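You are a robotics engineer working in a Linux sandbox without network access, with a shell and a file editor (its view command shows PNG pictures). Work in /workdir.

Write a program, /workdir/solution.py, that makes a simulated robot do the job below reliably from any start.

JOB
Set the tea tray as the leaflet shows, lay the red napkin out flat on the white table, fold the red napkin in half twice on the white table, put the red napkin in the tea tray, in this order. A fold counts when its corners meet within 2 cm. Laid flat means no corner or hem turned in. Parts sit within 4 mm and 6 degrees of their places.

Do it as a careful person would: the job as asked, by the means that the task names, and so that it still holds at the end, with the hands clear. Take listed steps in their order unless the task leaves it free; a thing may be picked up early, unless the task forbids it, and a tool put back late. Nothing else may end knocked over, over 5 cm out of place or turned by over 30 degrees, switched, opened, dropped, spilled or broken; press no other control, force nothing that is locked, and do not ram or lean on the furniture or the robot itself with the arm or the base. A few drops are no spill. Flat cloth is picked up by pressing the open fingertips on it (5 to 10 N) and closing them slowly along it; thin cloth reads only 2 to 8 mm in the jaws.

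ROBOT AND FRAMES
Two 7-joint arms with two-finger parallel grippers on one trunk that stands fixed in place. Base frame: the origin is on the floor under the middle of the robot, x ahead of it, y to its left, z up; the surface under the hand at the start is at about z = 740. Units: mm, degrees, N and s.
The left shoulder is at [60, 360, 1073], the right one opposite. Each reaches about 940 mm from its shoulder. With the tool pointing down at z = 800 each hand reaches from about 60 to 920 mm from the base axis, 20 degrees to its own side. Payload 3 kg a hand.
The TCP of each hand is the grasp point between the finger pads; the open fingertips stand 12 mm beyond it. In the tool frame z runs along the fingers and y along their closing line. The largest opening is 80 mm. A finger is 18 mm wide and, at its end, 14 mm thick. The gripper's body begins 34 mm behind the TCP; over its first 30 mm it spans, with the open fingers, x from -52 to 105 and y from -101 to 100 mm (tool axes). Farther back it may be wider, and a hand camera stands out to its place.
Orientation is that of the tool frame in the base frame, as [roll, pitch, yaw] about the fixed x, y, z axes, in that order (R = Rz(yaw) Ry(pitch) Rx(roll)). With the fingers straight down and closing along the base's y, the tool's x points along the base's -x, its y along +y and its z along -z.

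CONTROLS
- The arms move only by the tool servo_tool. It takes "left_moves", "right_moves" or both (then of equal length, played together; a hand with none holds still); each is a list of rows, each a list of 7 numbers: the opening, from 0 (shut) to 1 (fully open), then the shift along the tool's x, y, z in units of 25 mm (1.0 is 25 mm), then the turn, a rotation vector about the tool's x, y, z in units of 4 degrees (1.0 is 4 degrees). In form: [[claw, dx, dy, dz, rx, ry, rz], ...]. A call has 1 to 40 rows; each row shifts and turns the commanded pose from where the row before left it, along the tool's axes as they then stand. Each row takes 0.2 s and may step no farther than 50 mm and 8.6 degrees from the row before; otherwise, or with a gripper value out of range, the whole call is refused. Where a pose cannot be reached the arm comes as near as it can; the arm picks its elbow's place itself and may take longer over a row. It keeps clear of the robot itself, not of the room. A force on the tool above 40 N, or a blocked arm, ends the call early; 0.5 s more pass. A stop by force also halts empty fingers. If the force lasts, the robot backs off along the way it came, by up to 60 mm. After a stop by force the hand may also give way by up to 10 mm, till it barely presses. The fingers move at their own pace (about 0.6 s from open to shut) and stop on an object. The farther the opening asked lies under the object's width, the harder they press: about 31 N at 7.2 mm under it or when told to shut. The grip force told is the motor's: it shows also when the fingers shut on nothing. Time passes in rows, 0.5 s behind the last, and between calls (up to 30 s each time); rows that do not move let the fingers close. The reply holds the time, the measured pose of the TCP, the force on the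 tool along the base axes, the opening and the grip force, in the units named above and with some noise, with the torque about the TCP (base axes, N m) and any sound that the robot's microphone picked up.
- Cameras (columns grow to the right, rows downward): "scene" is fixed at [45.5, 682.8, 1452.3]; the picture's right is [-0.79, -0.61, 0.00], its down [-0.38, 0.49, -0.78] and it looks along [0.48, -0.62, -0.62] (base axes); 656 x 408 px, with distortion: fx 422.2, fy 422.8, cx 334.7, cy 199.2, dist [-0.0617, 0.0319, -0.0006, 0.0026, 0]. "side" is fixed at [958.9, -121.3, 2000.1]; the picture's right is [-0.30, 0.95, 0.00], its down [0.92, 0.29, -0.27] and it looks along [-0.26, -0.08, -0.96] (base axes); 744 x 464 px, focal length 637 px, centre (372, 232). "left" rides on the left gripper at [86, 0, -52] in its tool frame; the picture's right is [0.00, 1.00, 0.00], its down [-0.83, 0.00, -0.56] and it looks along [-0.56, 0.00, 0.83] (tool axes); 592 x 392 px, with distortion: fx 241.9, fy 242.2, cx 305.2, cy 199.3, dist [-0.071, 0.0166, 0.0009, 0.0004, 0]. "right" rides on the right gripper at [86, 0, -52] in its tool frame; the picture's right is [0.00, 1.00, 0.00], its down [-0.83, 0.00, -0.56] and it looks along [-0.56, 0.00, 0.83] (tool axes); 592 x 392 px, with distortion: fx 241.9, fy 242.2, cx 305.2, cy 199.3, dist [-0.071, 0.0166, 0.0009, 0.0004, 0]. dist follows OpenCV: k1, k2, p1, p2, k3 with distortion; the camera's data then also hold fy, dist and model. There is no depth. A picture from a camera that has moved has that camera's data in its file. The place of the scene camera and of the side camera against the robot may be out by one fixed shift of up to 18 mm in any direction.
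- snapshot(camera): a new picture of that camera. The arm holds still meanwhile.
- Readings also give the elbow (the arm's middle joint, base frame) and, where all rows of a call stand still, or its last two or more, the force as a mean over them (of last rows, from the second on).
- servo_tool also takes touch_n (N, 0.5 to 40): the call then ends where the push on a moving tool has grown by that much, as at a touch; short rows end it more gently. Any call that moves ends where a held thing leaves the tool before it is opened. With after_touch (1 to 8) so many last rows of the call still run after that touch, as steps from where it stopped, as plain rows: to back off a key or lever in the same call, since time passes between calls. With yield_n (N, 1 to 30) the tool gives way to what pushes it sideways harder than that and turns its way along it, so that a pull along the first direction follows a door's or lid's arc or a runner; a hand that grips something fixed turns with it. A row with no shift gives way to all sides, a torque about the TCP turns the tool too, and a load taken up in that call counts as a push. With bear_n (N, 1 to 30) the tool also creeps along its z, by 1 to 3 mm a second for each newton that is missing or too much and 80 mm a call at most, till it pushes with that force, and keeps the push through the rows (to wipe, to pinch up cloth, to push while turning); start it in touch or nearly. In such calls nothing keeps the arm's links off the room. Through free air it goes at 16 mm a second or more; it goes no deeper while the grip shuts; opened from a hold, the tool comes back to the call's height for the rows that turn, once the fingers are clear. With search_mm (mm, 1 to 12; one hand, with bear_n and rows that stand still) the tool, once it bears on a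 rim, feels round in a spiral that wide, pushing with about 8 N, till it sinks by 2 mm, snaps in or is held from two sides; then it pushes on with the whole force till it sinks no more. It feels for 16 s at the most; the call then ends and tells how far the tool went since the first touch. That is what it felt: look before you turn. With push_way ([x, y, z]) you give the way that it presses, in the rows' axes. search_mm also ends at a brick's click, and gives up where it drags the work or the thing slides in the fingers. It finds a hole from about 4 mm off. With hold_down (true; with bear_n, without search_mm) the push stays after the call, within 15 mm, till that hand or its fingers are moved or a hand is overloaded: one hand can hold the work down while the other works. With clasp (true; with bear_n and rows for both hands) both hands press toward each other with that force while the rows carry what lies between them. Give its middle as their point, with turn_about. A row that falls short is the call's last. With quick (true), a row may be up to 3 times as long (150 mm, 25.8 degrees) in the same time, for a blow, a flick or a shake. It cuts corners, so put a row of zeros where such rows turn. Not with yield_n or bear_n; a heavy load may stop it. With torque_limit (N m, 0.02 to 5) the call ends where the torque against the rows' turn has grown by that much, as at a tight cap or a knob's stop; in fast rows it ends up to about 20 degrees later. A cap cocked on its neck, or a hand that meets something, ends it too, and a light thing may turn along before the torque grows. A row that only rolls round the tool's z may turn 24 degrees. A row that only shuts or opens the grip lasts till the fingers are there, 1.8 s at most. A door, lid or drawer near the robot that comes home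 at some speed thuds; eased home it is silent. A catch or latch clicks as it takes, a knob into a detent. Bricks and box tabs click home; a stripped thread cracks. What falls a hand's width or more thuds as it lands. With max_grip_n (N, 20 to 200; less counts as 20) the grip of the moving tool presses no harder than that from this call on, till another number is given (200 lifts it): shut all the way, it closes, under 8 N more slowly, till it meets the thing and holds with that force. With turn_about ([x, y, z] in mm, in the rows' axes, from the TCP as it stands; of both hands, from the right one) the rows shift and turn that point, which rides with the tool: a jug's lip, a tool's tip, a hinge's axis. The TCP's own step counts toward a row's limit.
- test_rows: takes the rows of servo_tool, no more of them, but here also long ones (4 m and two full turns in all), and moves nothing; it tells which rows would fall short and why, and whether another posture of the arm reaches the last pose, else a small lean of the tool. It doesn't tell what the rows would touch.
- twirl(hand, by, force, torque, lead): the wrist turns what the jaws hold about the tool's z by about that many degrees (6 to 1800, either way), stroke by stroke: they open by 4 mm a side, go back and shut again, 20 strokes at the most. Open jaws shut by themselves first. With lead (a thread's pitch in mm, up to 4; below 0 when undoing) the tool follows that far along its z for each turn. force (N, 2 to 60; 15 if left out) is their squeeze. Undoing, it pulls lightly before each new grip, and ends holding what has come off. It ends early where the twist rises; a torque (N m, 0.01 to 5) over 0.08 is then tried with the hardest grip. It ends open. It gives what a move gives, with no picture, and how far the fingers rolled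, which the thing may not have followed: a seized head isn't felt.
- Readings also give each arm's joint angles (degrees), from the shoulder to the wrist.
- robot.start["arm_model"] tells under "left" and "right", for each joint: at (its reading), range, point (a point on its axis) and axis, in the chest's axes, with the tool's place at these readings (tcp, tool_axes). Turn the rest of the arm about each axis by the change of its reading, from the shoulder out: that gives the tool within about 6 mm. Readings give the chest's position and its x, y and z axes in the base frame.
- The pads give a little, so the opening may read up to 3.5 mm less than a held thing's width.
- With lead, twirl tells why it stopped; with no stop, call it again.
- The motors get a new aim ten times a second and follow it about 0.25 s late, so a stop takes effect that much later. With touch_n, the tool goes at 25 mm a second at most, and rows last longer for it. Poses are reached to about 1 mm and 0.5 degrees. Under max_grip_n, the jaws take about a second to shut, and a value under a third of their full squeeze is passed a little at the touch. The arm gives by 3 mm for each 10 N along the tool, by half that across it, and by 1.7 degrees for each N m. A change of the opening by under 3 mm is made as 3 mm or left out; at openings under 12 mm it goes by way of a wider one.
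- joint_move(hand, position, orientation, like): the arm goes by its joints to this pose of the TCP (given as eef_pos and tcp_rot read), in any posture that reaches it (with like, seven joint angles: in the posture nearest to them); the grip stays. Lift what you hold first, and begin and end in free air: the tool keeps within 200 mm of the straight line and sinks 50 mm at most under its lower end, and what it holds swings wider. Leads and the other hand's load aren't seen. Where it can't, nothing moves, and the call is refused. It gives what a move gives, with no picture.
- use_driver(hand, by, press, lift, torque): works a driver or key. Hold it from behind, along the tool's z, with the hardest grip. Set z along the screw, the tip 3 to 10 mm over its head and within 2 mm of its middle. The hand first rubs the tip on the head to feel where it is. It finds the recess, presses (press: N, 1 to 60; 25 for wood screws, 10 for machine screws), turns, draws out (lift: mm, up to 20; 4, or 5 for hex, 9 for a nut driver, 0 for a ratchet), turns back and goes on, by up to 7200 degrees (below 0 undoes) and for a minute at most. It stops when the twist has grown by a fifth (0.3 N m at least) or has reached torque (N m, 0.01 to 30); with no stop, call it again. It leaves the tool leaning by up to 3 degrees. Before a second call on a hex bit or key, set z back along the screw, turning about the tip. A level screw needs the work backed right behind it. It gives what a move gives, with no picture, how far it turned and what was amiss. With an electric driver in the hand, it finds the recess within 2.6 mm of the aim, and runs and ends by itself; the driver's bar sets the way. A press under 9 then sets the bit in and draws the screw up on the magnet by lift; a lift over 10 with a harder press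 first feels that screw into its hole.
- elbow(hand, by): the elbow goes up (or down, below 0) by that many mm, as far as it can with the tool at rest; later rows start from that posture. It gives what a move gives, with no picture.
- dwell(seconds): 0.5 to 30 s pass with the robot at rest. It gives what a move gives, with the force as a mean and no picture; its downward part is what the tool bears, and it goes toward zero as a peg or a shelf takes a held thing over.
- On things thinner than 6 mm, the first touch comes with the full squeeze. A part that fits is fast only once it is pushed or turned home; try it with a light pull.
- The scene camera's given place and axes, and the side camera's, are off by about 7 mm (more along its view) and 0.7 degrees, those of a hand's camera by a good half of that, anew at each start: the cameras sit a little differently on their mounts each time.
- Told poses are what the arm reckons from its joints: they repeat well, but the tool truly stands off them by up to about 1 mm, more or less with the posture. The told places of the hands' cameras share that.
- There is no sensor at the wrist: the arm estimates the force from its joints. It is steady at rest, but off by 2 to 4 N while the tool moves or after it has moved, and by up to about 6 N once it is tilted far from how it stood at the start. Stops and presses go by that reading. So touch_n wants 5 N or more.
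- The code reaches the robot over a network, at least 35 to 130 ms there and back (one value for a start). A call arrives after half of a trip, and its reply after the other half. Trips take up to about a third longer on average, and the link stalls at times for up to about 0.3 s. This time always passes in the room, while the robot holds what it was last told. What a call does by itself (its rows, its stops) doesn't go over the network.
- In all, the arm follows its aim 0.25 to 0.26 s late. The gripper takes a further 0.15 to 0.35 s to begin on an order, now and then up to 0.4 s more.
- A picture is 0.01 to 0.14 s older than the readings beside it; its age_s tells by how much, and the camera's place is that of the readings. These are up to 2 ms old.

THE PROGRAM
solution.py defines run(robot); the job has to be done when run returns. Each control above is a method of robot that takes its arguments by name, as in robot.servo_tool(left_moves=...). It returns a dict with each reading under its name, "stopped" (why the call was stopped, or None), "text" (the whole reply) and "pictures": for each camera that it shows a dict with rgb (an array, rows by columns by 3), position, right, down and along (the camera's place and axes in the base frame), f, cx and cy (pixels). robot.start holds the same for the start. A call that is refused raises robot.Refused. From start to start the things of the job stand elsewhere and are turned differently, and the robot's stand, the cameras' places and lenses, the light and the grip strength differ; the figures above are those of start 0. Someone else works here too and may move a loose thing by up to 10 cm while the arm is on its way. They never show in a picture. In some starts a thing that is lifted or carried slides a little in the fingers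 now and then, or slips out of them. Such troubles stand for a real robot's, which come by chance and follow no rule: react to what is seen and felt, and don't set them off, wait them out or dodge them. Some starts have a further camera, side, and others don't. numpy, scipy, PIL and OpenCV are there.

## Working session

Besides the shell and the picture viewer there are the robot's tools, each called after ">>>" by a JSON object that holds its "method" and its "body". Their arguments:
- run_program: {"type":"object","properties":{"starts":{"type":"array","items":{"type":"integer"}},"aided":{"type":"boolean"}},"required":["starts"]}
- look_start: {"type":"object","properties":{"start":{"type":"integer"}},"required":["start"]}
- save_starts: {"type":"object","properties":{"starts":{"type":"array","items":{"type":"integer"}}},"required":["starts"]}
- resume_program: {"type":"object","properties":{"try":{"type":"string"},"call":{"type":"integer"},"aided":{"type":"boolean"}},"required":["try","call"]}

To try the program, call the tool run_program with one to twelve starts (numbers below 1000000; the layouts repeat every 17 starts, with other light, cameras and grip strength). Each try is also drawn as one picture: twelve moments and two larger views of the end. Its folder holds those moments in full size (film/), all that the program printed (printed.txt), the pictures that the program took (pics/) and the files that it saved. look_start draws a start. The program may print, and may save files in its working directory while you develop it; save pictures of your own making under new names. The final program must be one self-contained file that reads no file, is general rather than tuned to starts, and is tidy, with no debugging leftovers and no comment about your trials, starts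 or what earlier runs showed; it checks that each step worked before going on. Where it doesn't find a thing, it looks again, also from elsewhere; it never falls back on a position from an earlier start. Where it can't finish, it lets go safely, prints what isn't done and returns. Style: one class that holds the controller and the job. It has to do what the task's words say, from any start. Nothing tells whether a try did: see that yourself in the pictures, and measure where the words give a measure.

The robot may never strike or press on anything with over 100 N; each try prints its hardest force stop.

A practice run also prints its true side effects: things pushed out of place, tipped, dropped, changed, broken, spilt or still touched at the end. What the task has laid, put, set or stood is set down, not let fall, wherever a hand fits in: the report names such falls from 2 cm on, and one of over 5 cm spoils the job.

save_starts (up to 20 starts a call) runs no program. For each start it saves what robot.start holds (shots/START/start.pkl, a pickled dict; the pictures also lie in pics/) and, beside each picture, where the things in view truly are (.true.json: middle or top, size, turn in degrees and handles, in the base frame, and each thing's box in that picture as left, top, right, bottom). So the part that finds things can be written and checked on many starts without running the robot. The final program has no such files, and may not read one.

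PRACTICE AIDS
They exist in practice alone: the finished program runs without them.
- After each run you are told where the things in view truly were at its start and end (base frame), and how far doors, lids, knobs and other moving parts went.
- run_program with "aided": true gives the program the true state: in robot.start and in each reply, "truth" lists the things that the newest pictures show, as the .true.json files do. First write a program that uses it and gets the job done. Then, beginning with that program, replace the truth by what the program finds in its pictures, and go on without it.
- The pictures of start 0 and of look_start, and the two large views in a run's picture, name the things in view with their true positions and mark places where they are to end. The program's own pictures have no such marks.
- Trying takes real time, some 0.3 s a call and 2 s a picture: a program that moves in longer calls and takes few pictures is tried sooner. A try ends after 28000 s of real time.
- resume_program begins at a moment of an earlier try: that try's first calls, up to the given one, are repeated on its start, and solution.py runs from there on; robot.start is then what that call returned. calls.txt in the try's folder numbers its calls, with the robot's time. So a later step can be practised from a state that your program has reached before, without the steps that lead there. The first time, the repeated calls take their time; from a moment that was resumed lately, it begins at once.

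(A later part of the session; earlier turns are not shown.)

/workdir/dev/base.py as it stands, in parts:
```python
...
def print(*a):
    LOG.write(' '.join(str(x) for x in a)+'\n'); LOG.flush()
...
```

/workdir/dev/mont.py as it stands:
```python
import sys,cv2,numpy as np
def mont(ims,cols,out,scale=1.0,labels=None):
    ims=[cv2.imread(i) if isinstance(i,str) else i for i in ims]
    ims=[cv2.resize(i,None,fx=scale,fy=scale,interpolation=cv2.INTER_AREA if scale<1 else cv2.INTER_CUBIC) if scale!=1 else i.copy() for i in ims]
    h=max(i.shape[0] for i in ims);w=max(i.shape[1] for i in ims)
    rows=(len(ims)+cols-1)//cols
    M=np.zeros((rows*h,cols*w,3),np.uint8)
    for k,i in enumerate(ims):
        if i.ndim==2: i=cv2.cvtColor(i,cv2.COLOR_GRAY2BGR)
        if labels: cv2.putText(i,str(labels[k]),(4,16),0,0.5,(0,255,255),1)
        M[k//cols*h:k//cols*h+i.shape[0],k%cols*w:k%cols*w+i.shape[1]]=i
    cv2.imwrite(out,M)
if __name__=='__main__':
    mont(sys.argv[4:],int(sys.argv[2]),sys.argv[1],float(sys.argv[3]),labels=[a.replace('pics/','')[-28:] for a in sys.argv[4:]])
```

>>> {"method": "run_program", "body": {"starts": [510,511,512,513,514,515,516,517,518,519,520,521]}}

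```text
start 510: the program ran to its end; ended at 576 s after 285 calls; force stops 0; side effects: none; picture: runs/118_start510/film.png
truly, at the start (base frame, mm): tea glass middle [531.0, 30.0, 784.0], turned -82.0 degrees; tea infuser middle [610.0, -426.0, 776.0], turned -148.0 degrees; sugar pot middle [525.0, -297.0, 768.0], turned -134.0 degrees; sugar pot lid middle [522.0, -53.0, 756.0], turned 75.0 degrees; milk jug middle [496.0, -150.0, 774.0], turned 91.0 degrees; red napkin middle [694.0, 279.0, 744.0], its own corners [[735.0, 251.0, 741.0], [798.0, 460.0, 741.0], [662.0, 246.0, 741.0], [583.0, 105.0, 741.0]], 70% lying open; white table top [775.0, -67.0, 740.0], turned 90.0 degrees; tea tray top [725.0, -112.0, 747.0], turned -90.0 degrees; tea tray middle [725.0, -160.0, 750.0], turned -90.0 degrees; pizza box lid flap middle [658.0, 590.0, 741.0], turned to 0.0 degrees (shut 90.0, open 0.0)
truly, at the end (base frame, mm): tea glass middle [810.0, -289.0, 791.0], turned -80.0 degrees; tea infuser middle [811.0, -289.0, 811.0], turned -150.0 degrees; sugar pot middle [724.0, -290.0, 775.0], turned -134.0 degrees; sugar pot lid middle [724.0, -289.0, 811.0], turned 168.0 degrees; milk jug middle [639.0, -289.0, 781.0], turned 91.0 degrees; red napkin middle [709.0, -96.0, 750.0], its own corners [[642.0, -12.0, 749.0], [644.0, -10.0, 749.0], [646.0, -22.0, 756.0], [646.0, -19.0, 748.0]], 27% lying open; white table top [775.0, -67.0, 740.0], turned 90.0 degrees; tea tray top [725.0, -112.0, 747.0], turned -90.0 degrees; pizza box right lid wing middle [540.0, 709.0, 741.0], turned to 0.0 degrees (shut 90.0, open 0.0); pizza box lid flap middle [658.0, 590.0, 741.0], turned to 0.0 degrees (shut 90.0, open 0.0); pizza box lid middle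 [658.0, 713.0, 741.0], turned to 0.0 degrees (shut 90.0, open 0.0)
truly, parts that move: pizza box lid flap turns from 90 (shut) to 0 (open) degrees: 0 at the start, 0 to 0 on the way, 0 at the end; pizza box right lid wing turns from 90 (shut) to 0 (open) degrees: 0 at the start, 0 to 0 on the way, 0 at the end; pizza box lid turns from 90 (shut) to 0 (open) degrees: 0 at the start, 0 to 0 on the way, 0 at the end; pizza box left lid wing turns from 90 (shut) to 0 (open) degrees: 0 at the start, 0 to 0 on the way, 0 at the end; pizza box left back ear turns from 90 (shut) to 0 (open) degrees: 0 at the start, 0 to 0 on the way, 0 at the end
The tray is set, and the napkin lies folded in it.

start 511: the program ran to its end; ended at 508 s after 245 calls; force stops 0; side effects: none; picture: runs/118_start511/film.png
truly, at the start (base frame, mm): tea glass middle [505.0, -33.0, 784.0], turned 56.0 degrees; tea infuser middle [534.0, -444.0, 776.0], turned 124.0 degrees; sugar pot middle [532.0, -573.0, 768.0], turned -118.0 degrees; sugar pot lid middle [513.0, -275.0, 756.0], turned -137.0 degrees; milk jug middle [499.0, -177.0, 774.0], turned 156.0 degrees; red napkin middle [755.0, 161.0, 744.0], its own corners [[794.0, 128.0, 741.0], [869.0, 336.0, 741.0], [722.0, 130.0, 741.0], [634.0, -7.0, 741.0]], 71% lying open; white table top [775.0, -167.0, 740.0], turned 90.0 degrees; tea tray top [725.0, -212.0, 747.0], turned -90.0 degrees; tea tray middle [725.0, -260.0, 750.0], turned -90.0 degrees
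truly, at the end (base frame, mm): tea glass middle [810.0, -389.0, 791.0], turned 56.0 degrees; tea infuser middle [811.0, -389.0, 811.0], turned 124.0 degrees; sugar pot middle [724.0, -389.0, 775.0], turned -118.0 degrees; sugar pot lid middle [724.0, -389.0, 811.0], turned 147.0 degrees; milk jug middle [638.0, -389.0, 781.0], turned 156.0 degrees; red napkin middle [708.0, -193.0, 750.0], its own corners [[640.0, -113.0, 748.0], [639.0, -112.0, 750.0], [642.0, -120.0, 754.0], [641.0, -116.0, 748.0]], 26% lying open; white table top [775.0, -167.0, 740.0], turned 90.0 degrees; tea tray top [725.0, -212.0, 747.0], turned -90.0 degrees; pizza box right lid wing middle [540.0, 609.0, 741.0], turned to 0.0 degrees (shut 90.0, open 0.0); pizza box lid middle [658.0, 613.0, 741.0], turned to 0.0 degrees (shut 90.0, open 0.0); pizza box back wall middle [658.0, 740.0, 741.0], turned to -0.0 degrees (shut 90.0, open 0.0); pizza box lid flap middle [658.0, 490.0, 741.0], turned to 0.0 degrees (shut 90.0, open 0.0)
truly, parts that move: pizza box right lid wing turns from 90 (shut) to 0 (open) degrees: 0 at the start, 0 to 0 on the way, 0 at the end; pizza box lid turns from 90 (shut) to 0 (open) degrees: 0 at the start, 0 to 0 on the way, 0 at the end; pizza box back wall turns from 90 (shut) to 0 (open) degrees: -0 at the start, -0 to -0 on the way, -0 at the end; pizza box lid flap turns from 90 (shut) to 0 (open) degrees: 0 at the start, 0 to 0 on the way, 0 at the end; pizza box left lid wing turns from 90 (shut) to 0 (open) degrees: 0 at the start, 0 to 0 on the way, 0 at the end; pizza box left back ear turns from 90 (shut) to 0 (open) degrees: 0 at the start, 0 to 0 on the way, 0 at the end
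The tray is set, and the napkin lies folded in it.

start 512: the program ran to its end; ended at 495 s after 243 calls; force stops 0; side effects: none; picture: runs/118_start512/film.png
truly, at the start (base frame, mm): tea glass middle [459.0, -109.0, 784.0], turned 72.0 degrees; tea infuser middle [479.0, -538.0, 776.0], turned -97.0 degrees; sugar pot middle [464.0, -427.0, 768.0], turned -91.0 degrees; sugar pot lid middle [456.0, -192.0, 756.0], turned 86.0 degrees; milk jug middle [457.0, -340.0, 774.0], turned -67.0 degrees; red napkin middle [684.0, 133.0, 744.0], its own corners [[712.0, 90.0, 741.0], [843.0, 268.0, 741.0], [643.0, 113.0, 741.0], [520.0, 8.0, 741.0]], 71% lying open; white table top [725.0, -217.0, 740.0], turned 90.0 degrees; tea tray top [675.0, -262.0, 747.0], turned -90.0 degrees; tea tray middle [675.0, -310.0, 750.0], turned -90.0 degrees
truly, at the end (base frame, mm): tea glass middle [760.0, -439.0, 791.0], turned 73.0 degrees; tea infuser middle [760.0, -439.0, 811.0], turned -97.0 degrees; sugar pot middle [674.0, -439.0, 775.0], turned -136.0 degrees; sugar pot lid middle [674.0, -439.0, 811.0], turned 85.0 degrees; milk jug middle [590.0, -440.0, 781.0], turned -67.0 degrees; red napkin middle [660.0, -242.0, 749.0], its own corners [[584.0, -169.0, 749.0], [589.0, -165.0, 749.0], [590.0, -173.0, 752.0], [587.0, -172.0, 748.0]], 27% lying open; white table top [725.0, -217.0, 740.0], turned 90.0 degrees; tea tray top [675.0, -262.0, 747.0], turned -90.0 degrees; pizza box right back ear middle [481.0, 690.0, 741.0], turned to 0.0 degrees (shut 90.0, open 0.0); pizza box right lid wing middle [490.0, 559.0, 741.0], turned to 0.0 degrees (shut 90.0, open 0.0); pizza box right side middle [481.0, 822.0, 741.0], turned to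 0.0 degrees (shut 90.0, open 0.0); pizza box back wall middle [608.0, 690.0, 741.0], turned to -0.0 degrees (shut 90.0, open 0.0); pizza box lid middle [608.0, 563.0, 741.0], turned to 0.0 degrees (shut 90.0, open 0.0); pizza box middle [608.0, 822.0, 741.0], turned -180.0 degrees; pizza box lid flap middle [608.0, 440.0, 741.0], turned to 0.0 degrees (shut 90.0, open 0.0); tea tray middle [675.0, -310.0, 750.0], turned -90.0 degrees
truly, parts that move: pizza box right back ear turns from 90 (shut) to 0 (open) degrees: 0 at the start, 0 to 0 on the way, 0 at the end; pizza box right lid wing turns from 90 (shut) to 0 (open) degrees: 0 at the start, 0 to 0 on the way, 0 at the end; pizza box right side turns from 90 (shut) to 0 (open) degrees: 0 at the start, 0 to 0 on the way, 0 at the end; pizza box back wall turns from 90 (shut) to 0 (open) degrees: -0 at the start, -0 to -0 on the way, -0 at the end; pizza box lid turns from 90 (shut) to 0 (open) degrees: 0 at the start, 0 to 0 on the way, 0 at the end; pizza box lid flap turns from 90 (shut) to 0 (open) degrees: 0 at the start, 0 to 0 on the way, 0 at the end; pizza box left lid wing turns from 90 (shut) to 0 (open) degrees: 0 at the start, 0 to 0 on the way, 0 at the end; pizza box left back ear turns from 90 (shut) to 0 (open) degrees: 0 at the start, 0 to 0 on the way, 0 at the end
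The tray is set, and the napkin lies folded in it.

start 513: the program ran to its end; ended at 275 s after 110 calls; force stops 2, the hardest at 52 N; side effects: none; picture: runs/118_start513/film.png
truly, at the start (base frame, mm): tea glass middle [481.0, -28.0, 784.0], turned -146.0 degrees; tea infuser middle [570.0, -508.0, 776.0], turned 27.0 degrees; sugar pot middle [539.0, -332.0, 768.0], turned 103.0 degrees; sugar pot lid middle [539.0, -120.0, 756.0], turned -78.0 degrees; milk jug middle [511.0, -244.0, 774.0], turned 112.0 degrees; red napkin middle [669.0, 195.0, 744.0], its own corners [[701.0, 156.0, 741.0], [819.0, 341.0, 741.0], [630.0, 172.0, 741.0], [514.0, 59.0, 741.0]], 71% lying open; white table top [775.0, -167.0, 740.0], turned 90.0 degrees; tea tray top [725.0, -212.0, 747.0], turned -90.0 degrees; tea tray middle [725.0, -260.0, 750.0], turned -90.0 degrees; pizza box lid flap middle [658.0, 490.0, 741.0], turned to 0.0 degrees (shut 90.0, open 0.0)
truly, at the end (base frame, mm): tea glass middle [841.0, -286.0, 768.0], turned 16.0 degrees; tea infuser middle [570.0, -508.0, 776.0], turned 27.0 degrees; sugar pot middle [539.0, -332.0, 768.0], turned 103.0 degrees; sugar pot lid middle [539.0, -120.0, 756.0], turned -78.0 degrees; milk jug middle [511.0, -244.0, 774.0], turned 112.0 degrees; red napkin middle [669.0, 195.0, 744.0], its own corners [[701.0, 156.0, 741.0], [819.0, 341.0, 741.0], [630.0, 172.0, 741.0], [514.0, 59.0, 741.0]], 71% lying open; white table top [775.0, -167.0, 740.0], turned 90.0 degrees; tea tray top [766.0, -477.0, 747.0], turned -86.0 degrees; pizza box right lid wing middle [541.0, 609.0, 741.0], turned to 0.0 degrees (shut 90.0, open 0.0); pizza box right back ear middle [531.0, 740.0, 741.0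], turned to 0.0 degrees (shut 90.0, open 0.0); pizza box lid middle [658.0, 612.0, 741.0], turned to 0.0 degrees (shut 90.0, open 0.0); pizza box back wall middle [658.0, 739.0, 741.0], turned to -0.0 degrees (shut 90.0, open 0.0); pizza box lid flap middle [658.0, 490.0, 741.0], turned to 0.0 degrees (shut 90.0, open 0.0)
truly, parts that move: pizza box lid flap turns from 90 (shut) to 0 (open) degrees: 0 at the start, 0 to 0 on the way, 0 at the end; pizza box right lid wing turns from 90 (shut) to 0 (open) degrees: 0 at the start, 0 to 0 on the way, 0 at the end; pizza box right back ear turns from 90 (shut) to 0 (open) degrees: 0 at the start, 0 to 0 on the way, 0 at the end; pizza box lid turns from 90 (shut) to 0 (open) degrees: 0 at the start, 0 to 0 on the way, 0 at the end; pizza box back wall turns from 90 (shut) to 0 (open) degrees: -0 at the start, -0 to -0 on the way, -0 at the end
Not done: set the tea tray, lay the napkin flat, fold it once, fold it again, put it in the tray, check the tea set; the tea glass cannot be found.

start 514: the program ran to its end; ended at 544 s after 260 calls; force stops 0; side effects: none; picture: runs/118_start514/film.png
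truly, at the start (base frame, mm): tea glass middle [372.0, -89.0, 784.0], turned 69.0 degrees; tea infuser middle [378.0, -534.0, 776.0], turned -179.0 degrees; sugar pot middle [489.0, -608.0, 768.0], turned -135.0 degrees; sugar pot lid middle [388.0, -200.0, 756.0], turned 163.0 degrees; milk jug middle [328.0, -315.0, 774.0], turned 27.0 degrees; red napkin middle [588.0, 84.0, 744.0], its own corners [[623.0, 48.0, 741.0], [725.0, 243.0, 741.0], [551.0, 58.0, 741.0], [447.0, -65.0, 741.0]], 70% lying open; white table top [625.0, -217.0, 740.0], turned 90.0 degrees; tea tray top [575.0, -262.0, 747.0], turned -90.0 degrees; tea tray middle [575.0, -310.0, 750.0], turned -90.0 degrees; leaflet middle [846.0, -322.0, 873.0], turned -89.0 degrees
truly, at the end (base frame, mm): tea glass middle [661.0, -439.0, 791.0], turned 69.0 degrees; tea infuser middle [661.0, -439.0, 811.0], turned 179.0 degrees; sugar pot middle [576.0, -439.0, 775.0], turned -135.0 degrees; sugar pot lid middle [575.0, -438.0, 811.0], turned -123.0 degrees; milk jug middle [488.0, -439.0, 781.0], turned 26.0 degrees; red napkin middle [561.0, -245.0, 750.0], its own corners [[488.0, -167.0, 749.0], [489.0, -166.0, 749.0], [490.0, -175.0, 755.0], [491.0, -173.0, 748.0]], 26% lying open; white table top [625.0, -217.0, 740.0], turned 90.0 degrees; tea tray top [575.0, -262.0, 747.0], turned -90.0 degrees; pizza box right lid wing middle [391.0, 559.0, 741.0], turned to 0.0 degrees (shut 90.0, open 0.0); pizza box back wall middle [508.0, 689.0, 741.0], turned to -0.0 degrees (shut 90.0, open 0.0); pizza box lid middle [508.0, 562.0, 741.0], turned to 0.0 degrees (shut 90.0, open 0.0); tea tray middle [575.0, -310.0, 750.0], turned -90.0 degrees; pizza box lid flap middle [508.0, 440.0, 741.0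], turned to 0.0 degrees (shut 90.0, open 0.0); pizza box left back ear middle [635.0, 690.0, 741.0], turned to 0.0 degrees (shut 90.0, open 0.0); pizza box left lid wing middle [625.0, 559.0, 741.0], turned to 0.0 degrees (shut 90.0, open 0.0); pizza box left side middle [635.0, 822.0, 741.0], turned to 0.0 degrees (shut 90.0, open 0.0)
truly, parts that move: pizza box right lid wing turns from 90 (shut) to 0 (open) degrees: 0 at the start, 0 to 0 on the way, 0 at the end; pizza box lid turns from 90 (shut) to 0 (open) degrees: 0 at the start, 0 to 0 on the way, 0 at the end; pizza box lid flap turns from 90 (shut) to 0 (open) degrees: 0 at the start, 0 to 0 on the way, 0 at the end; pizza box left lid wing turns from 90 (shut) to 0 (open) degrees: 0 at the start, 0 to 0 on the way, 0 at the end; pizza box back wall turns from 90 (shut) to 0 (open) degrees: -0 at the start, -0 to -0 on the way, -0 at the end; pizza box left back ear turns from 90 (shut) to 0 (open) degrees: 0 at the start, 0 to 0 on the way, 0 at the end; pizza box left side turns from 90 (shut) to 0 (open) degrees: 0 at the start, 0 to 0 on the way, 0 at the end
The tray is set, and the napkin lies folded in it.

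start 515: the program ran to its end; ended at 532 s after 249 calls; force stops 0; side effects: none; picture: runs/118_start515/film.png
truly, at the start (base frame, mm): tea glass middle [466.0, -47.0, 784.0], turned -137.0 degrees; tea infuser middle [492.0, -501.0, 776.0], turned -153.0 degrees; sugar pot middle [471.0, -364.0, 768.0], turned -169.0 degrees; sugar pot lid middle [452.0, -154.0, 756.0], turned -41.0 degrees; milk jug middle [461.0, -252.0, 774.0], turned 153.0 degrees; red napkin middle [624.0, 192.0, 744.0], its own corners [[663.0, 162.0, 741.0], [733.0, 370.0, 741.0], [591.0, 160.0, 741.0], [507.0, 21.0, 741.0]], 71% lying open; white table top [725.0, -167.0, 740.0], turned 90.0 degrees; tea tray top [675.0, -212.0, 747.0], turned -90.0 degrees; tea tray middle [675.0, -260.0, 750.0], turned -90.0 degrees
truly, at the end (base frame, mm): tea glass middle [761.0, -389.0, 791.0], turned -136.0 degrees; tea infuser middle [761.0, -389.0, 811.0], turned -152.0 degrees; sugar pot middle [674.0, -389.0, 775.0], turned 147.0 degrees; sugar pot lid middle [675.0, -389.0, 811.0], turned 35.0 degrees; milk jug middle [588.0, -389.0, 781.0], turned 153.0 degrees; red napkin middle [657.0, -189.0, 750.0], its own corners [[582.0, -117.0, 748.0], [583.0, -113.0, 749.0], [582.0, -131.0, 756.0], [584.0, -116.0, 748.0]], 27% lying open; white table top [725.0, -167.0, 740.0], turned 90.0 degrees; tea tray top [675.0, -212.0, 747.0], turned -90.0 degrees; pizza box right lid wing middle [490.0, 609.0, 741.0], turned to 0.0 degrees (shut 90.0, open 0.0); pizza box right back ear middle [481.0, 740.0, 741.0], turned to 0.0 degrees (shut 90.0, open 0.0); pizza box lid middle [608.0, 613.0, 741.0], turned to 0.0 degrees (shut 90.0, open 0.0); pizza box back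 wall middle [608.0, 740.0, 741.0], turned to -0.0 degrees (shut 90.0, open 0.0); pizza box right side middle [480.0, 872.0, 741.0], turned to 0.0 degrees (shut 90.0, open 0.0); pizza box lid flap middle [608.0, 490.0, 741.0], turned to 0.0 degrees (shut 90.0, open 0.0); pizza box middle [608.0, 872.0, 741.0], turned -180.0 degrees
truly, parts that move: pizza box right lid wing turns from 90 (shut) to 0 (open) degrees: 0 at the start, 0 to 0 on the way, 0 at the end; pizza box right back ear turns from 90 (shut) to 0 (open) degrees: 0 at the start, 0 to 0 on the way, 0 at the end; pizza box lid turns from 90 (shut) to 0 (open) degrees: 0 at the start, 0 to 0 on the way, 0 at the end; pizza box back wall turns from 90 (shut) to 0 (open) degrees: -0 at the start, -0 to -0 on the way, -0 at the end; pizza box right side turns from 90 (shut) to 0 (open) degrees: 0 at the start, 0 to 0 on the way, 0 at the end; pizza box lid flap turns from 90 (shut) to 0 (open) degrees: 0 at the start, 0 to 0 on the way, 0 at the end; pizza box left lid wing turns from 90 (shut) to 0 (open) degrees: 0 at the start, 0 to 0 on the way, 0 at the end
The tray is set, and the napkin lies folded in it.

start 516: the program ran to its end; ended at 519 s after 249 calls; force stops 0; side effects: none; picture: runs/118_start516/film.png
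truly, at the start (base frame, mm): tea glass middle [416.0, 10.0, 784.0], turned 124.0 degrees; tea infuser middle [437.0, -465.0, 776.0], turned 53.0 degrees; sugar pot middle [416.0, -356.0, 768.0], turned 29.0 degrees; sugar pot lid middle [424.0, -104.0, 756.0], turned 105.0 degrees; milk jug middle [437.0, -193.0, 774.0], turned 101.0 degrees; red napkin middle [546.0, 213.0, 744.0], its own corners [[584.0, 180.0, 741.0], [671.0, 381.0, 741.0], [512.0, 184.0, 741.0], [416.0, 53.0, 741.0]], 70% lying open; white table top [675.0, -117.0, 740.0], turned 90.0 degrees; tea tray top [625.0, -162.0, 747.0], turned -90.0 degrees; tea tray middle [625.0, -210.0, 750.0], turned -90.0 degrees; leaflet middle [891.0, -251.0, 873.0], turned -87.0 degrees
truly, at the end (base frame, mm): tea glass middle [711.0, -339.0, 791.0], turned 124.0 degrees; tea infuser middle [711.0, -338.0, 811.0], turned 53.0 degrees; sugar pot middle [624.0, -339.0, 775.0], turned 28.0 degrees; sugar pot lid middle [624.0, -338.0, 811.0], turned -180.0 degrees; milk jug middle [538.0, -339.0, 781.0], turned 102.0 degrees; red napkin middle [608.0, -142.0, 750.0], its own corners [[536.0, -68.0, 749.0], [536.0, -64.0, 750.0], [536.0, -70.0, 753.0], [540.0, -72.0, 748.0]], 26% lying open; white table top [675.0, -117.0, 740.0], turned 90.0 degrees; tea tray top [625.0, -162.0, 747.0], turned -90.0 degrees; pizza box right lid wing middle [441.0, 659.0, 741.0], turned to 0.0 degrees (shut 90.0, open 0.0); pizza box lid middle [558.0, 662.0, 741.0], turned to 0.0 degrees (shut 90.0, open 0.0); pizza box lid flap middle [558.0, 540.0, 741.0], turned to 0.0 degrees (shut 90.0, open 0.0); pizza box back wall middle [558.0, 789.0, 741.0], turned to -0.0 degrees (shut 90.0, open 0.0); pizza box left lid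 wing middle [675.0, 659.0, 741.0], turned to 0.0 degrees (shut 90.0, open 0.0)
truly, parts that move: pizza box lid turns from 90 (shut) to 0 (open) degrees: 0 at the start, 0 to 0 on the way, 0 at the end; pizza box lid flap turns from 90 (shut) to 0 (open) degrees: 0 at the start, 0 to 0 on the way, 0 at the end; pizza box back wall turns from 90 (shut) to 0 (open) degrees: -0 at the start, -0 to -0 on the way, -0 at the end; pizza box left lid wing turns from 90 (shut) to 0 (open) degrees: 0 at the start, 0 to 0 on the way, 0 at the end; pizza box right lid wing turns from 90 (shut) to 0 (open) degrees: 0 at the start, 0 to 0 on the way, 0 at the end
The tray is set, and the napkin lies folded in it.

start 517: the program ran to its end; ended at 511 s after 246 calls; force stops 0; side effects: none; picture: runs/118_start517/film.png
truly, at the start (base frame, mm): tea glass middle [322.0, 116.0, 784.0], turned -125.0 degrees; tea infuser middle [422.0, -413.0, 776.0], turned 170.0 degrees; sugar pot middle [342.0, -216.0, 768.0], turned 89.0 degrees; sugar pot lid middle [290.0, 19.0, 756.0], turned -133.0 degrees; milk jug middle [325.0, -80.0, 774.0], turned 97.0 degrees; red napkin middle [442.0, 328.0, 744.0], its own corners [[479.0, 292.0, 741.0], [579.0, 487.0, 741.0], [405.0, 302.0, 741.0], [301.0, 179.0, 741.0]], 70% lying open; white table top [575.0, -17.0, 740.0], turned 90.0 degrees; tea tray top [525.0, -62.0, 747.0], turned -90.0 degrees; leaflet middle [782.0, -232.0, 873.0], turned -88.0 degrees; tea tray middle [525.0, -110.0, 750.0], turned -90.0 degrees; pizza box lid flap middle [458.0, 640.0, 741.0], turned to 0.0 degrees (shut 90.0, open 0.0)
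truly, at the end (base frame, mm): tea glass middle [611.0, -238.0, 791.0], turned -125.0 degrees; tea infuser middle [611.0, -238.0, 811.0], turned 170.0 degrees; sugar pot middle [526.0, -238.0, 775.0], turned 0.0 degrees; sugar pot lid middle [525.0, -238.0, 811.0], turned -88.0 degrees; milk jug middle [438.0, -239.0, 781.0], turned 97.0 degrees; red napkin middle [511.0, -42.0, 750.0], its own corners [[436.0, 37.0, 749.0], [438.0, 38.0, 749.0], [432.0, 16.0, 750.0], [442.0, 29.0, 748.0]], 26% lying open; white table top [575.0, -17.0, 740.0], turned 90.0 degrees; tea tray top [525.0, -62.0, 747.0], turned -90.0 degrees; pizza box lid flap middle [458.0, 640.0, 741.0], turned to 0.0 degrees (shut 90.0, open 0.0); pizza box right lid wing middle [340.0, 759.0, 741.0], turned to 0.0 degrees (shut 90.0, open 0.0); pizza box lid middle [458.0, 763.0, 741.0], turned to 0.0 degrees (shut 90.0, open 0.0); pizza box left lid wing middle [575.0, 759.0, 741.0], turned to 0.0 degrees (shut 90.0, open 0.0); pizza box back wall middle [458.0, 890.0, 741.0], turned to -0.0 degrees (shut 90.0, open 0.0); pizza box left back ear middle [585.0, 890.0, 741.0], turned to 0.0 degrees (shut 90.0, open 0.0)
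truly, parts that move: pizza box lid flap turns from 90 (shut) to 0 (open) degrees: 0 at the start, 0 to 0 on the way, 0 at the end; pizza box right lid wing turns from 90 (shut) to 0 (open) degrees: 0 at the start, 0 to 0 on the way, 0 at the end; pizza box lid turns from 90 (shut) to 0 (open) degrees: 0 at the start, 0 to 0 on the way, 0 at the end; pizza box left lid wing turns from 90 (shut) to 0 (open) degrees: 0 at the start, 0 to 0 on the way, 0 at the end; pizza box back wall turns from 90 (shut) to 0 (open) degrees: -0 at the start, -0 to -0 on the way, -0 at the end; pizza box left back ear turns from 90 (shut) to 0 (open) degrees: 0 at the start, 0 to 0 on the way, 0 at the end
The tray is set, and the napkin lies folded in it.

start 518: the program ran to its end; ended at 486 s after 232 calls; force stops 0; side effects: none; picture: runs/118_start518/film.png
truly, at the start (base frame, mm): tea glass middle [434.0, -35.0, 784.0], turned 114.0 degrees; tea infuser middle [467.0, -451.0, 776.0], turned 146.0 degrees; sugar pot middle [435.0, -319.0, 768.0], turned 94.0 degrees; sugar pot lid middle [401.0, -123.0, 756.0], turned 78.0 degrees; milk jug middle [443.0, -208.0, 774.0], turned -90.0 degrees; red napkin middle [637.0, 171.0, 744.0], its own corners [[671.0, 133.0, 741.0], [777.0, 326.0, 741.0], [600.0, 146.0, 741.0], [492.0, 25.0, 741.0]], 70% lying open; white table top [675.0, -117.0, 740.0], turned 90.0 degrees; tea tray top [625.0, -162.0, 747.0], turned -90.0 degrees; tea tray middle [625.0, -210.0, 750.0], turned -90.0 degrees
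truly, at the end (base frame, mm): tea glass middle [712.0, -338.0, 791.0], turned 114.0 degrees; tea infuser middle [711.0, -339.0, 811.0], turned 146.0 degrees; sugar pot middle [626.0, -339.0, 775.0], turned 64.0 degrees; sugar pot lid middle [625.0, -338.0, 811.0], turned 123.0 degrees; milk jug middle [539.0, -338.0, 781.0], turned -90.0 degrees; red napkin middle [607.0, -145.0, 749.0], its own corners [[538.0, -65.0, 749.0], [539.0, -63.0, 749.0], [541.0, -71.0, 752.0], [540.0, -69.0, 748.0]], 26% lying open; white table top [675.0, -117.0, 740.0], turned 90.0 degrees; tea tray top [625.0, -162.0, 747.0], turned -90.0 degrees; pizza box right lid wing middle [440.0, 659.0, 741.0], turned to 0.0 degrees (shut 90.0, open 0.0); pizza box right back ear middle [431.0, 790.0, 741.0], turned to 0.0 degrees (shut 90.0, open 0.0); pizza box lid middle [558.0, 663.0, 741.0], turned to 0.0 degrees (shut 90.0, open 0.0); pizza box lid flap middle [558.0, 540.0, 741.0], turned to 0.0 degrees (shut 90.0, open 0.0); pizza box back wall middle [558.0, 790.0, 741.0], turned to -0.0 degrees (shut 90.0, open 0.0); pizza box left lid wing middle [675.0, 659.0, 741.0], turned to 0.0 degrees (shut 90.0, open 0.0)
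truly, parts that move: pizza box right lid wing turns from 90 (shut) to 0 (open) degrees: 0 at the start, 0 to 0 on the way, 0 at the end; pizza box right back ear turns from 90 (shut) to 0 (open) degrees: 0 at the start, 0 to 0 on the way, 0 at the end; pizza box lid turns from 90 (shut) to 0 (open) degrees: 0 at the start, 0 to 0 on the way, 0 at the end; pizza box lid flap turns from 90 (shut) to 0 (open) degrees: 0 at the start, 0 to 0 on the way, 0 at the end; pizza box back wall turns from 90 (shut) to 0 (open) degrees: -0 at the start, -0 to -0 on the way, -0 at the end; pizza box left lid wing turns from 90 (shut) to 0 (open) degrees: 0 at the start, 0 to 0 on the way, 0 at the end; pizza box left back ear turns from 90 (shut) to 0 (open) degrees: 0 at the start, 0 to 0 on the way, 0 at the end
The tray is set, and the napkin lies folded in it.

start 519: the program ran to its end; ended at 590 s after 274 calls; force stops 0; side effects: none; picture: runs/118_start519/film.png
truly, at the start (base frame, mm): tea glass middle [511.0, -114.0, 784.0], turned -93.0 degrees; tea infuser middle [504.0, -400.0, 776.0], turned 177.0 degrees; sugar pot middle [654.0, -578.0, 768.0], turned -51.0 degrees; sugar pot lid middle [539.0, -194.0, 756.0], turned 80.0 degrees; milk jug middle [540.0, -300.0, 774.0], turned 167.0 degrees; red napkin middle [666.0, 147.0, 744.0], its own corners [[705.0, 116.0, 741.0], [780.0, 322.0, 741.0], [633.0, 117.0, 741.0], [545.0, -21.0, 741.0]], 70% lying open; white table top [775.0, -217.0, 740.0], turned 90.0 degrees; tea tray top [725.0, -262.0, 747.0], turned -90.0 degrees; tea tray middle [725.0, -310.0, 750.0], turned -90.0 degrees
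truly, at the end (base frame, mm): tea glass middle [812.0, -439.0, 791.0], turned -92.0 degrees; tea infuser middle [813.0, -438.0, 811.0], turned 177.0 degrees; sugar pot middle [724.0, -438.0, 775.0], turned -51.0 degrees; sugar pot lid middle [724.0, -438.0, 811.0], turned 142.0 degrees; milk jug middle [638.0, -439.0, 781.0], turned 167.0 degrees; red napkin middle [712.0, -242.0, 750.0], its own corners [[639.0, -165.0, 748.0], [638.0, -165.0, 750.0], [639.0, -175.0, 754.0], [643.0, -172.0, 748.0]], 26% lying open; white table top [775.0, -217.0, 740.0], turned 90.0 degrees; tea tray top [725.0, -262.0, 747.0], turned -90.0 degrees; pizza box right lid wing middle [540.0, 559.0, 741.0], turned to 0.0 degrees (shut 90.0, open 0.0); pizza box back wall middle [658.0, 690.0, 741.0], turned to -0.0 degrees (shut 90.0, open 0.0); pizza box lid middle [658.0, 563.0, 741.0], turned to 0.0 degrees (shut 90.0, open 0.0)
truly, parts that move: pizza box right lid wing turns from 90 (shut) to 0 (open) degrees: 0 at the start, 0 to 0 on the way, 0 at the end; pizza box lid turns from 90 (shut) to 0 (open) degrees: 0 at the start, 0 to 0 on the way, 0 at the end; pizza box lid flap turns from 90 (shut) to 0 (open) degrees: 0 at the start, 0 to 0 on the way, 0 at the end; pizza box left lid wing turns from 90 (shut) to 0 (open) degrees: 0 at the start, 0 to 0 on the way, 0 at the end; pizza box back wall turns from 90 (shut) to 0 (open) degrees: -0 at the start, -0 to -0 on the way, -0 at the end; pizza box right back ear turns from 90 (shut) to 0 (open) degrees: 0 at the start, 0 to 0 on the way, 0 at the end
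The tray is set, and the napkin lies folded in it.

start 520: the program ran to its end; ended at 514 s after 245 calls; force stops 0; side effects: none; picture: runs/118_start520/film.png
truly, at the start (base frame, mm): tea glass middle [419.0, 82.0, 784.0], turned -104.0 degrees; tea infuser middle [539.0, -453.0, 776.0], turned 56.0 degrees; sugar pot middle [481.0, -341.0, 768.0], turned 2.0 degrees; sugar pot lid middle [477.0, -37.0, 756.0], turned 53.0 degrees; milk jug middle [488.0, -256.0, 774.0], turned -174.0 degrees; red napkin middle [611.0, 226.0, 744.0], its own corners [[643.0, 189.0, 741.0], [757.0, 375.0, 741.0], [572.0, 202.0, 741.0], [460.0, 85.0, 741.0]], 72% lying open; white table top [725.0, -117.0, 740.0], turned 90.0 degrees; tea tray top [675.0, -162.0, 747.0], turned -90.0 degrees; tea tray middle [675.0, -210.0, 750.0], turned -90.0 degrees
truly, at the end (base frame, mm): tea glass middle [762.0, -338.0, 791.0], turned -104.0 degrees; tea infuser middle [762.0, -338.0, 811.0], turned 56.0 degrees; sugar pot middle [676.0, -339.0, 775.0], turned -43.0 degrees; sugar pot lid middle [675.0, -338.0, 811.0], turned 54.0 degrees; milk jug middle [589.0, -339.0, 781.0], turned -175.0 degrees; red napkin middle [661.0, -139.0, 750.0], its own corners [[587.0, -64.0, 749.0], [586.0, -65.0, 749.0], [587.0, -74.0, 754.0], [592.0, -70.0, 748.0]], 26% lying open; white table top [725.0, -117.0, 740.0], turned 90.0 degrees; tea tray top [675.0, -162.0, 747.0], turned -90.0 degrees; pizza box right lid wing middle [490.0, 659.0, 741.0], turned to 0.0 degrees (shut 90.0, open 0.0); pizza box lid middle [608.0, 663.0, 741.0], turned to 0.0 degrees (shut 90.0, open 0.0); pizza box lid flap middle [608.0, 540.0, 741.0], turned to 0.0 degrees (shut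 90.0, open 0.0)
truly, parts that move: pizza box right lid wing turns from 90 (shut) to 0 (open) degrees: 0 at the start, 0 to 0 on the way, 0 at the end; pizza box lid turns from 90 (shut) to 0 (open) degrees: 0 at the start, 0 to 0 on the way, 0 at the end; pizza box lid flap turns from 90 (shut) to 0 (open) degrees: 0 at the start, 0 to 0 on the way, 0 at the end; pizza box right back ear turns from 90 (shut) to 0 (open) degrees: 0 at the start, 0 to 0 on the way, 0 at the end; pizza box back wall turns from 90 (shut) to 0 (open) degrees: -0 at the start, -0 to -0 on the way, -0 at the end; pizza box right side turns from 90 (shut) to 0 (open) degrees: 0 at the start, 0 to 0 on the way, 0 at the end; pizza box left lid wing turns from 90 (shut) to 0 (open) degrees: 0 at the start, 0 to 0 on the way, 0 at the end; pizza box left back ear turns from 90 (shut) to 0 (open) degrees: 0 at the start, 0 to 0 on the way, 0 at the end
The tray is set, and the napkin lies folded in it.

start 521: the program ran to its end; ended at 484 s after 236 calls; force stops 0; side effects: none; picture: runs/118_start521/film.png
truly, at the start (base frame, mm): tea glass middle [480.0, 73.0, 784.0], turned 149.0 degrees; tea infuser middle [482.0, -365.0, 776.0], turned 76.0 degrees; sugar pot middle [462.0, -239.0, 768.0], turned 86.0 degrees; sugar pot lid middle [483.0, -22.0, 756.0], turned 60.0 degrees; milk jug middle [468.0, -133.0, 774.0], turned -178.0 degrees; red napkin middle [622.0, 289.0, 744.0], its own corners [[662.0, 258.0, 741.0], [736.0, 464.0, 741.0], [589.0, 257.0, 741.0], [503.0, 120.0, 741.0]], 71% lying open; white table top [725.0, -67.0, 740.0], turned 90.0 degrees; tea tray top [675.0, -112.0, 747.0], turned -90.0 degrees; tea tray middle [675.0,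 -160.0, 750.0], turned -90.0 degrees; leaflet middle [934.0, -174.0, 873.0], turned -87.0 degrees
truly, at the end (base frame, mm): tea glass middle [761.0, -290.0, 791.0], turned 149.0 degrees; tea infuser middle [761.0, -289.0, 811.0], turned 82.0 degrees; sugar pot middle [674.0, -289.0, 775.0], turned 56.0 degrees; sugar pot lid middle [674.0, -288.0, 811.0], turned 121.0 degrees; milk jug middle [588.0, -290.0, 781.0], turned -178.0 degrees; red napkin middle [662.0, -95.0, 750.0], its own corners [[588.0, -16.0, 748.0], [589.0, -16.0, 749.0], [591.0, -24.0, 758.0], [595.0, -23.0, 747.0]], 26% lying open; white table top [725.0, -67.0, 740.0], turned 90.0 degrees; tea tray top [675.0, -112.0, 747.0], turned -90.0 degrees; pizza box right lid wing middle [490.0, 709.0, 741.0], turned to 0.0 degrees (shut 90.0, open 0.0); pizza box right back ear middle [481.0, 840.0, 741.0], turned to 0.0 degrees (shut 90.0, open 0.0); pizza box lid flap middle [608.0, 590.0, 741.0], turned to 0.0 degrees (shut 90.0, open 0.0); pizza box lid middle [608.0, 713.0, 741.0], turned to 0.0 degrees (shut 90.0, open 0.0); pizza box back wall middle [608.0, 840.0, 741.0], turned to -0.0 degrees (shut 90.0, open 0.0)
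truly, parts that move: pizza box right lid wing turns from 90 (shut) to 0 (open) degrees: 0 at the start, 0 to 0 on the way, 0 at the end; pizza box right back ear turns from 90 (shut) to 0 (open) degrees: 0 at the start, 0 to 0 on the way, 0 at the end; pizza box lid flap turns from 90 (shut) to 0 (open) degrees: 0 at the start, 0 to 0 on the way, 0 at the end; pizza box lid turns from 90 (shut) to 0 (open) degrees: 0 at the start, 0 to 0 on the way, 0 at the end; pizza box back wall turns from 90 (shut) to 0 (open) degrees: -0 at the start, -0 to -0 on the way, -0 at the end; pizza box left lid wing turns from 90 (shut) to 0 (open) degrees: 0 at the start, 0 to 0 on the way, 0 at the end; pizza box left back ear turns from 90 (shut) to 0 (open) degrees: 0 at the start, 0 to 0 on the way, 0 at the end
The tray is set, and the napkin lies folded in it.
```

```bash
cd /workdir && ls runs/118_start513 runs/118_start513/pics | head -100; cut -c1-260 runs/118_start513/calls.txt | head -60
```

```text
runs/118_start513:
calls.txt
film
film.png
pics
printed.txt
solution.py

runs/118_start513/pics:
000_left.json
000_left.png
000_right.json
000_right.png
000_scene.json
000_scene.png
000_side.json
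000_side.png
005_right.json
005_right.png
007_right.json
007_right.png
010_right.json
010_right.png
012_right.json
012_right.png
015_right.json
015_right.png
017_right.json
017_right.png
020_right.json
020_right.png
023_right.json
023_right.png
031_right.json
031_right.png
041_right.json
041_right.png
043_right.json
043_right.png
046_right.json
046_right.png
048_right.json
048_right.png
051_right.json
051_right.png
053_right.json
053_right.png
056_right.json
056_right.png
058_right.json
058_right.png
061_right.json
061_right.png
063_right.json
063_right.png
066_right.json
066_right.png
068_right.json
068_right.png
071_right.json
071_right.png
073_right.json
073_right.png
076_right.json
076_right.png
078_right.json
078_right.png
081_right.json
081_right.png
083_right.json
083_right.png
086_right.json
086_right.png
088_right.json
088_right.png
091_right.json
091_right.png
093_right.json
093_right.png
096_right.json
096_right.png
098_right.json
098_right.png
104_right.json
104_right.png
106_right.json
106_right.png
109_right.json
109_right.png
111_right.json
111_right.png
117_right.json
117_right.png
119_right.json
119_right.png
121_right.json
121_right.png
124_right.json
124_right.png
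126_right.json
1 1.0 s servo_tool
2 3.7 s joint_move
3 5.7 s servo_tool
4 5.8 s snapshot
5 9.1 s servo_tool
6 9.2 s snapshot
7 11.7 s servo_tool
8 11.8 s snapshot
9 15.2 s servo_tool
10 15.2 s snapshot
11 18.6 s servo_tool
12 18.6 s snapshot
13 20.8 s servo_tool
14 20.9 s snapshot
15 24.6 s servo_tool
16 24.6 s snapshot
17 31.5 s servo_tool
18 31.6 s snapshot
19 33.2 s servo_tool
20 35.9 s servo_tool
21 37.8 s servo_tool
22 39.7 s servo_tool
23 45.7 s servo_tool
24 45.7 s snapshot
25 48.7 s servo_tool
26 51.1 s servo_tool
27 54.4 s servo_tool
28 55.8 s servo_tool
29 56.9 s servo_tool
30 57.8 s servo_tool
31 57.8 s snapshot
32 61.7 s servo_tool
33 61.8 s snapshot
34 67.1 s servo_tool
35 67.2 s snapshot
36 70.4 s servo_tool
37 70.4 s snapshot
38 81.3 s servo_tool
39 81.3 s snapshot
40 85.3 s servo_tool
41 85.3 s snapshot
42 90.7 s servo_tool
43 90.8 s snapshot
44 94.0 s servo_tool
45 94.0 s snapshot
46 104.3 s servo_tool
47 104.3 s snapshot
48 107.9 s servo_tool
49 107.9 s snapshot
50 113.3 s servo_tool
51 113.4 s snapshot
52 116.5 s servo_tool
53 116.6 s snapshot
54 128.6 s servo_tool
55 128.6 s snapshot
56 132.5 s servo_tool
57 132.6 s snapshot
58 137.9 s servo_tool
59 138.0 s snapshot
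60 141.2 s servo_tool
```

View /workdir/runs/118_start513/film.png

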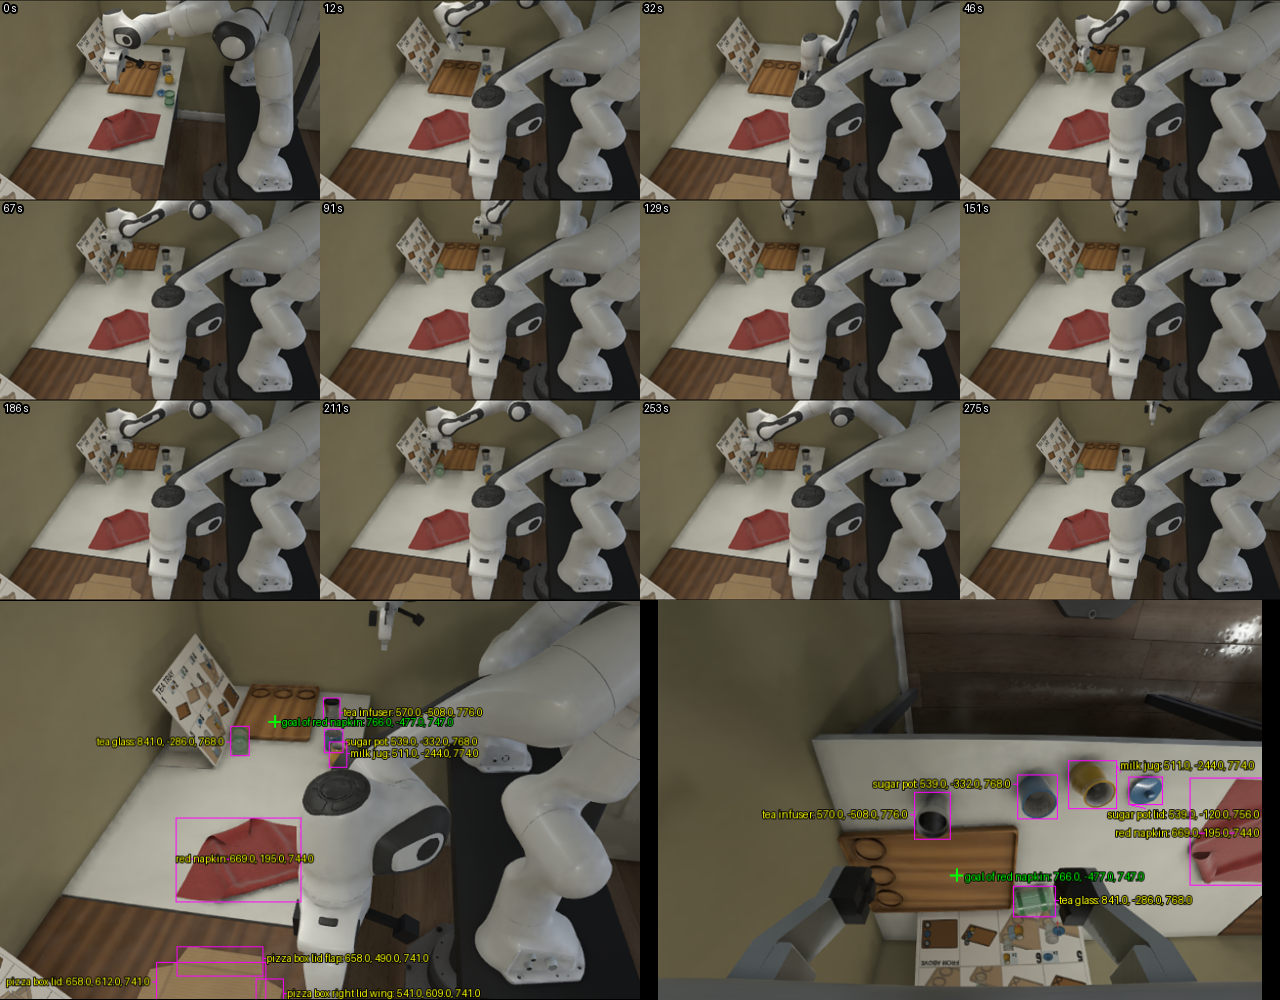

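```bash
cd /workdir && cat dev/pp.py; python3 dev/pp.py 118_513 3 0.7 6:12; ls runs/118_start513/film
```

```text
"""pp.py run_start cols scale first:last|i,j [crop]  - pictures of a plain run, by position in the pics folder"""
import sys,glob,cv2,numpy as np
sys.path.insert(0,'/workdir/dev')
from mont import mont
ims=[];lab=[]
for a in sys.argv[1].split(','):
    r,s=a.split('_'); F=sorted(f for f in glob.glob(f'/workdir/runs/{int(r):03d}_*start{s}/pics/*.png') if not f.split('/')[-1].startswith('000'))
    F.sort(key=lambda f:int(f.split('/')[-1].split('_')[0]))
    for i in [i%len(F) for p in sys.argv[4].split(',') for i in (range(*map(int,p.split(':'))) if ':' in p else [int(p)])]:
        im=cv2.imread(F[i])
        if len(sys.argv)>5: x0,x1,y0,y1=map(int,sys.argv[5].split(',')); im=im[y0:y1,x0:x1].copy()
        ims.append(np.clip(im*(220/np.percentile(im,99)),0,255).astype(np.uint8)); lab.append(f'{s}:{i} '+F[i].split('/')[-1][:-4])
mont(ims,int(sys.argv[2]),'/workdir/v/a.png',float(sys.argv[3]),lab)
00_0s.png
01_12s.png
02_32s.png
03_46s.png
04_67s.png
05_91s.png
06_129s.png
07_151s.png
08_186s.png
09_211s.png
10_253s.png
11_275s.png
```

View /workdir/v/a.png

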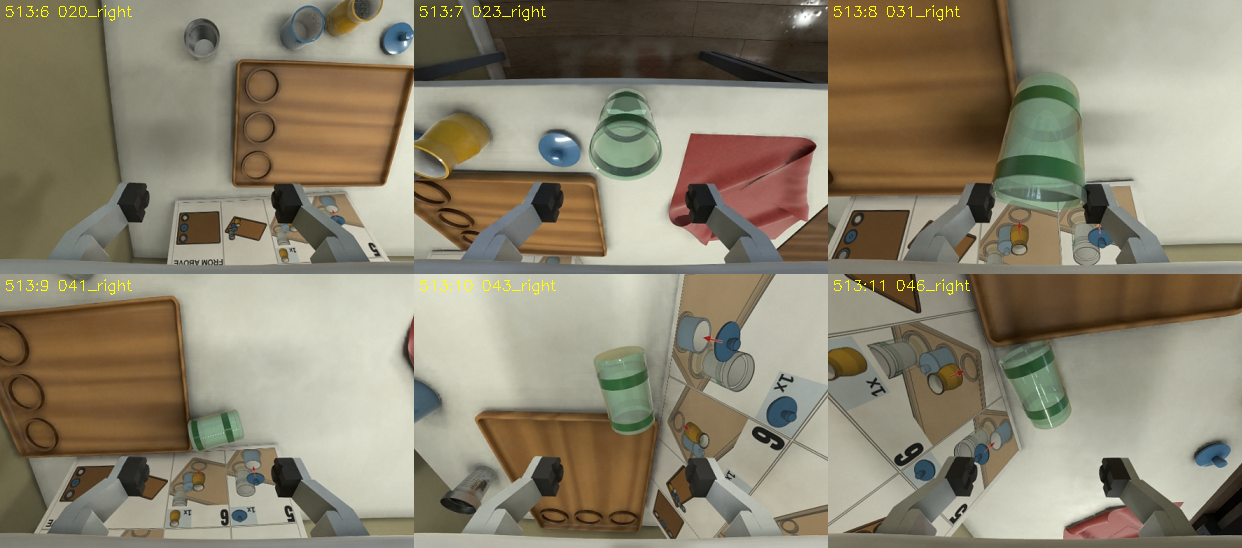

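```bash
cd /workdir && cat dev/hook.py | head -60; cat dev/trace.py | head -60; cat > solution.py <<'E'
import numpy as np
def run(robot):
    def show(r):
        p=robot.snapshot(camera='right')
        for t in p['truth']:
            if 'glass' in t['name'] or 'tray' in t['name']: print({k:v for k,v in t.items() if k not in('box',)})
        print('tcp',p['right_eef_pos'],p['right_opening'],p['right_finger_force'])
    show(robot.start)
E
```

```text
import pickle, time
LOG=open('log.txt','w')
def log(*a):
    LOG.write(' '.join(str(np.round(x,1).tolist()) if isinstance(x,(np.ndarray,np.floating)) else str(x) for x in a)+'\n'); LOG.flush()
GLASS={(531,30):0,(505,-33):1,(459,-109):2,(481,-27):3,(372,-89):4,(466,-47):5,(416,10):6,(322,116):7,(434,-35):8,(511,-114):9,(419,82):10,(480,73):11,(501,-24):12,(483,23):13,(481,67):14,(387,93):15,(406,2):16}
class Spy:
    def __init__(s,r): s.r=r; s.start=r.start; s.Refused=r.Refused; s.T={}; s.pics=[]; s.last=r.start; s.note(r.start); s.n=0; s.tag=''
    def note(s,r):
        for x in r.get('truth') or []: s.T[x['name']+('_top' if 'top' in x else '')]=x
    def __getattr__(s,k):
        def call(**kw):
            r=getattr(s.r,k)(**kw); s.n+=1
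            import sys; f=sys._getframe(1); chain=[]
            while f and len(chain)<5: chain.append(f.f_code.co_name); f=f.f_back
            chain=[c for c in chain if c not in('move','go','look','fly','run','<module>','_run_code')]
            if k=='snapshot':
                s.note(r); s.pics.append((kw['camera'],'/'.join(chain)+s.tag,r,{a:b for a,b in s.last.items() if a!='pictures'}))
                with open('log.pks','ab') as o: pickle.dump(s.pics[-1],o)
                log(f'  #{s.n} snap',kw['camera'],len(s.pics)-1,'/'.join(chain))
            elif k=='servo_tool':
                s.last=r
                for h in('left','right'):
                    if h+'_moves' in kw: log(f"  #{s.n} [{r['clock']:.0f}] {'/'.join(chain[:2])} {h} n={len(kw[h+'_moves'])} {r[h+'_eef_pos']} {r[h+'_tcp_rot']} F {r[h+'_contact_force']} open {r[h+'_opening']}",'STOP '+r['stopped'][:110] if r['stopped'] else '')
                ex=[l[:200] for l in r['text'].split('\n') if not l.startswith(('left_','right_','left joints','right joints','clock','chest','head','stop'))]
                if ex: log('     TEXT',ex)
            elif k in('joint_move','elbow'):
                s.last=r; h=kw['hand']; log(f"  #{s.n} [{r['clock']:.0f}] {k} {'/'.join(chain[:2])} {h} {r[h+'_eef_pos']} {r[h+'_tcp_rot']} J {r[h+'_joint angles']}",'STOP '+r['stopped'][:110] if r['stopped'] else '')
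            return r
        return call
def traced(s,cam='scene',hand='right'):
    """log the napkin's corners after every move"""
    base=s.move
    def move(ways,**k):
        r=base(ways,**k); import sys; f=sys._getframe(1)
        while f.f_code.co_name in('go','fly','both'): f=f.f_back
        s.robot.tag=' trace'; s.robot.snapshot(camera=cam); s.robot.tag=''
        C=np.array(s.robot.T['red napkin']['own_corners']); L=(C-s.position(hand))@s.orientation(hand)
        log('X',f.f_code.co_name,'open',s.opening(hand),'rel c1',' '.join('(%d,%d,%d)'%tuple(c) for c in C-C[1]),'max %.0f'%np.linalg.norm(C[:,None]-C,axis=2).max(),'tool',' '.join('(%d,%d,%d)'%(l[0],l[1],12-l[2]) for l in L)); return r
    s.move=move
def truth_state(s):
    s.robot.snapshot(camera='scene'); t=np.array(s.robot.T["white table_top"]["top"][:2])-[50,93]
    s.tray=np.append(t,0.); s.near_edge=t[0]-274; s.left_edge=t[1]+639; s.wall=t[1]-450; s.claw={h:min(1,s.opening(h)/80) for h in HANDS}
```

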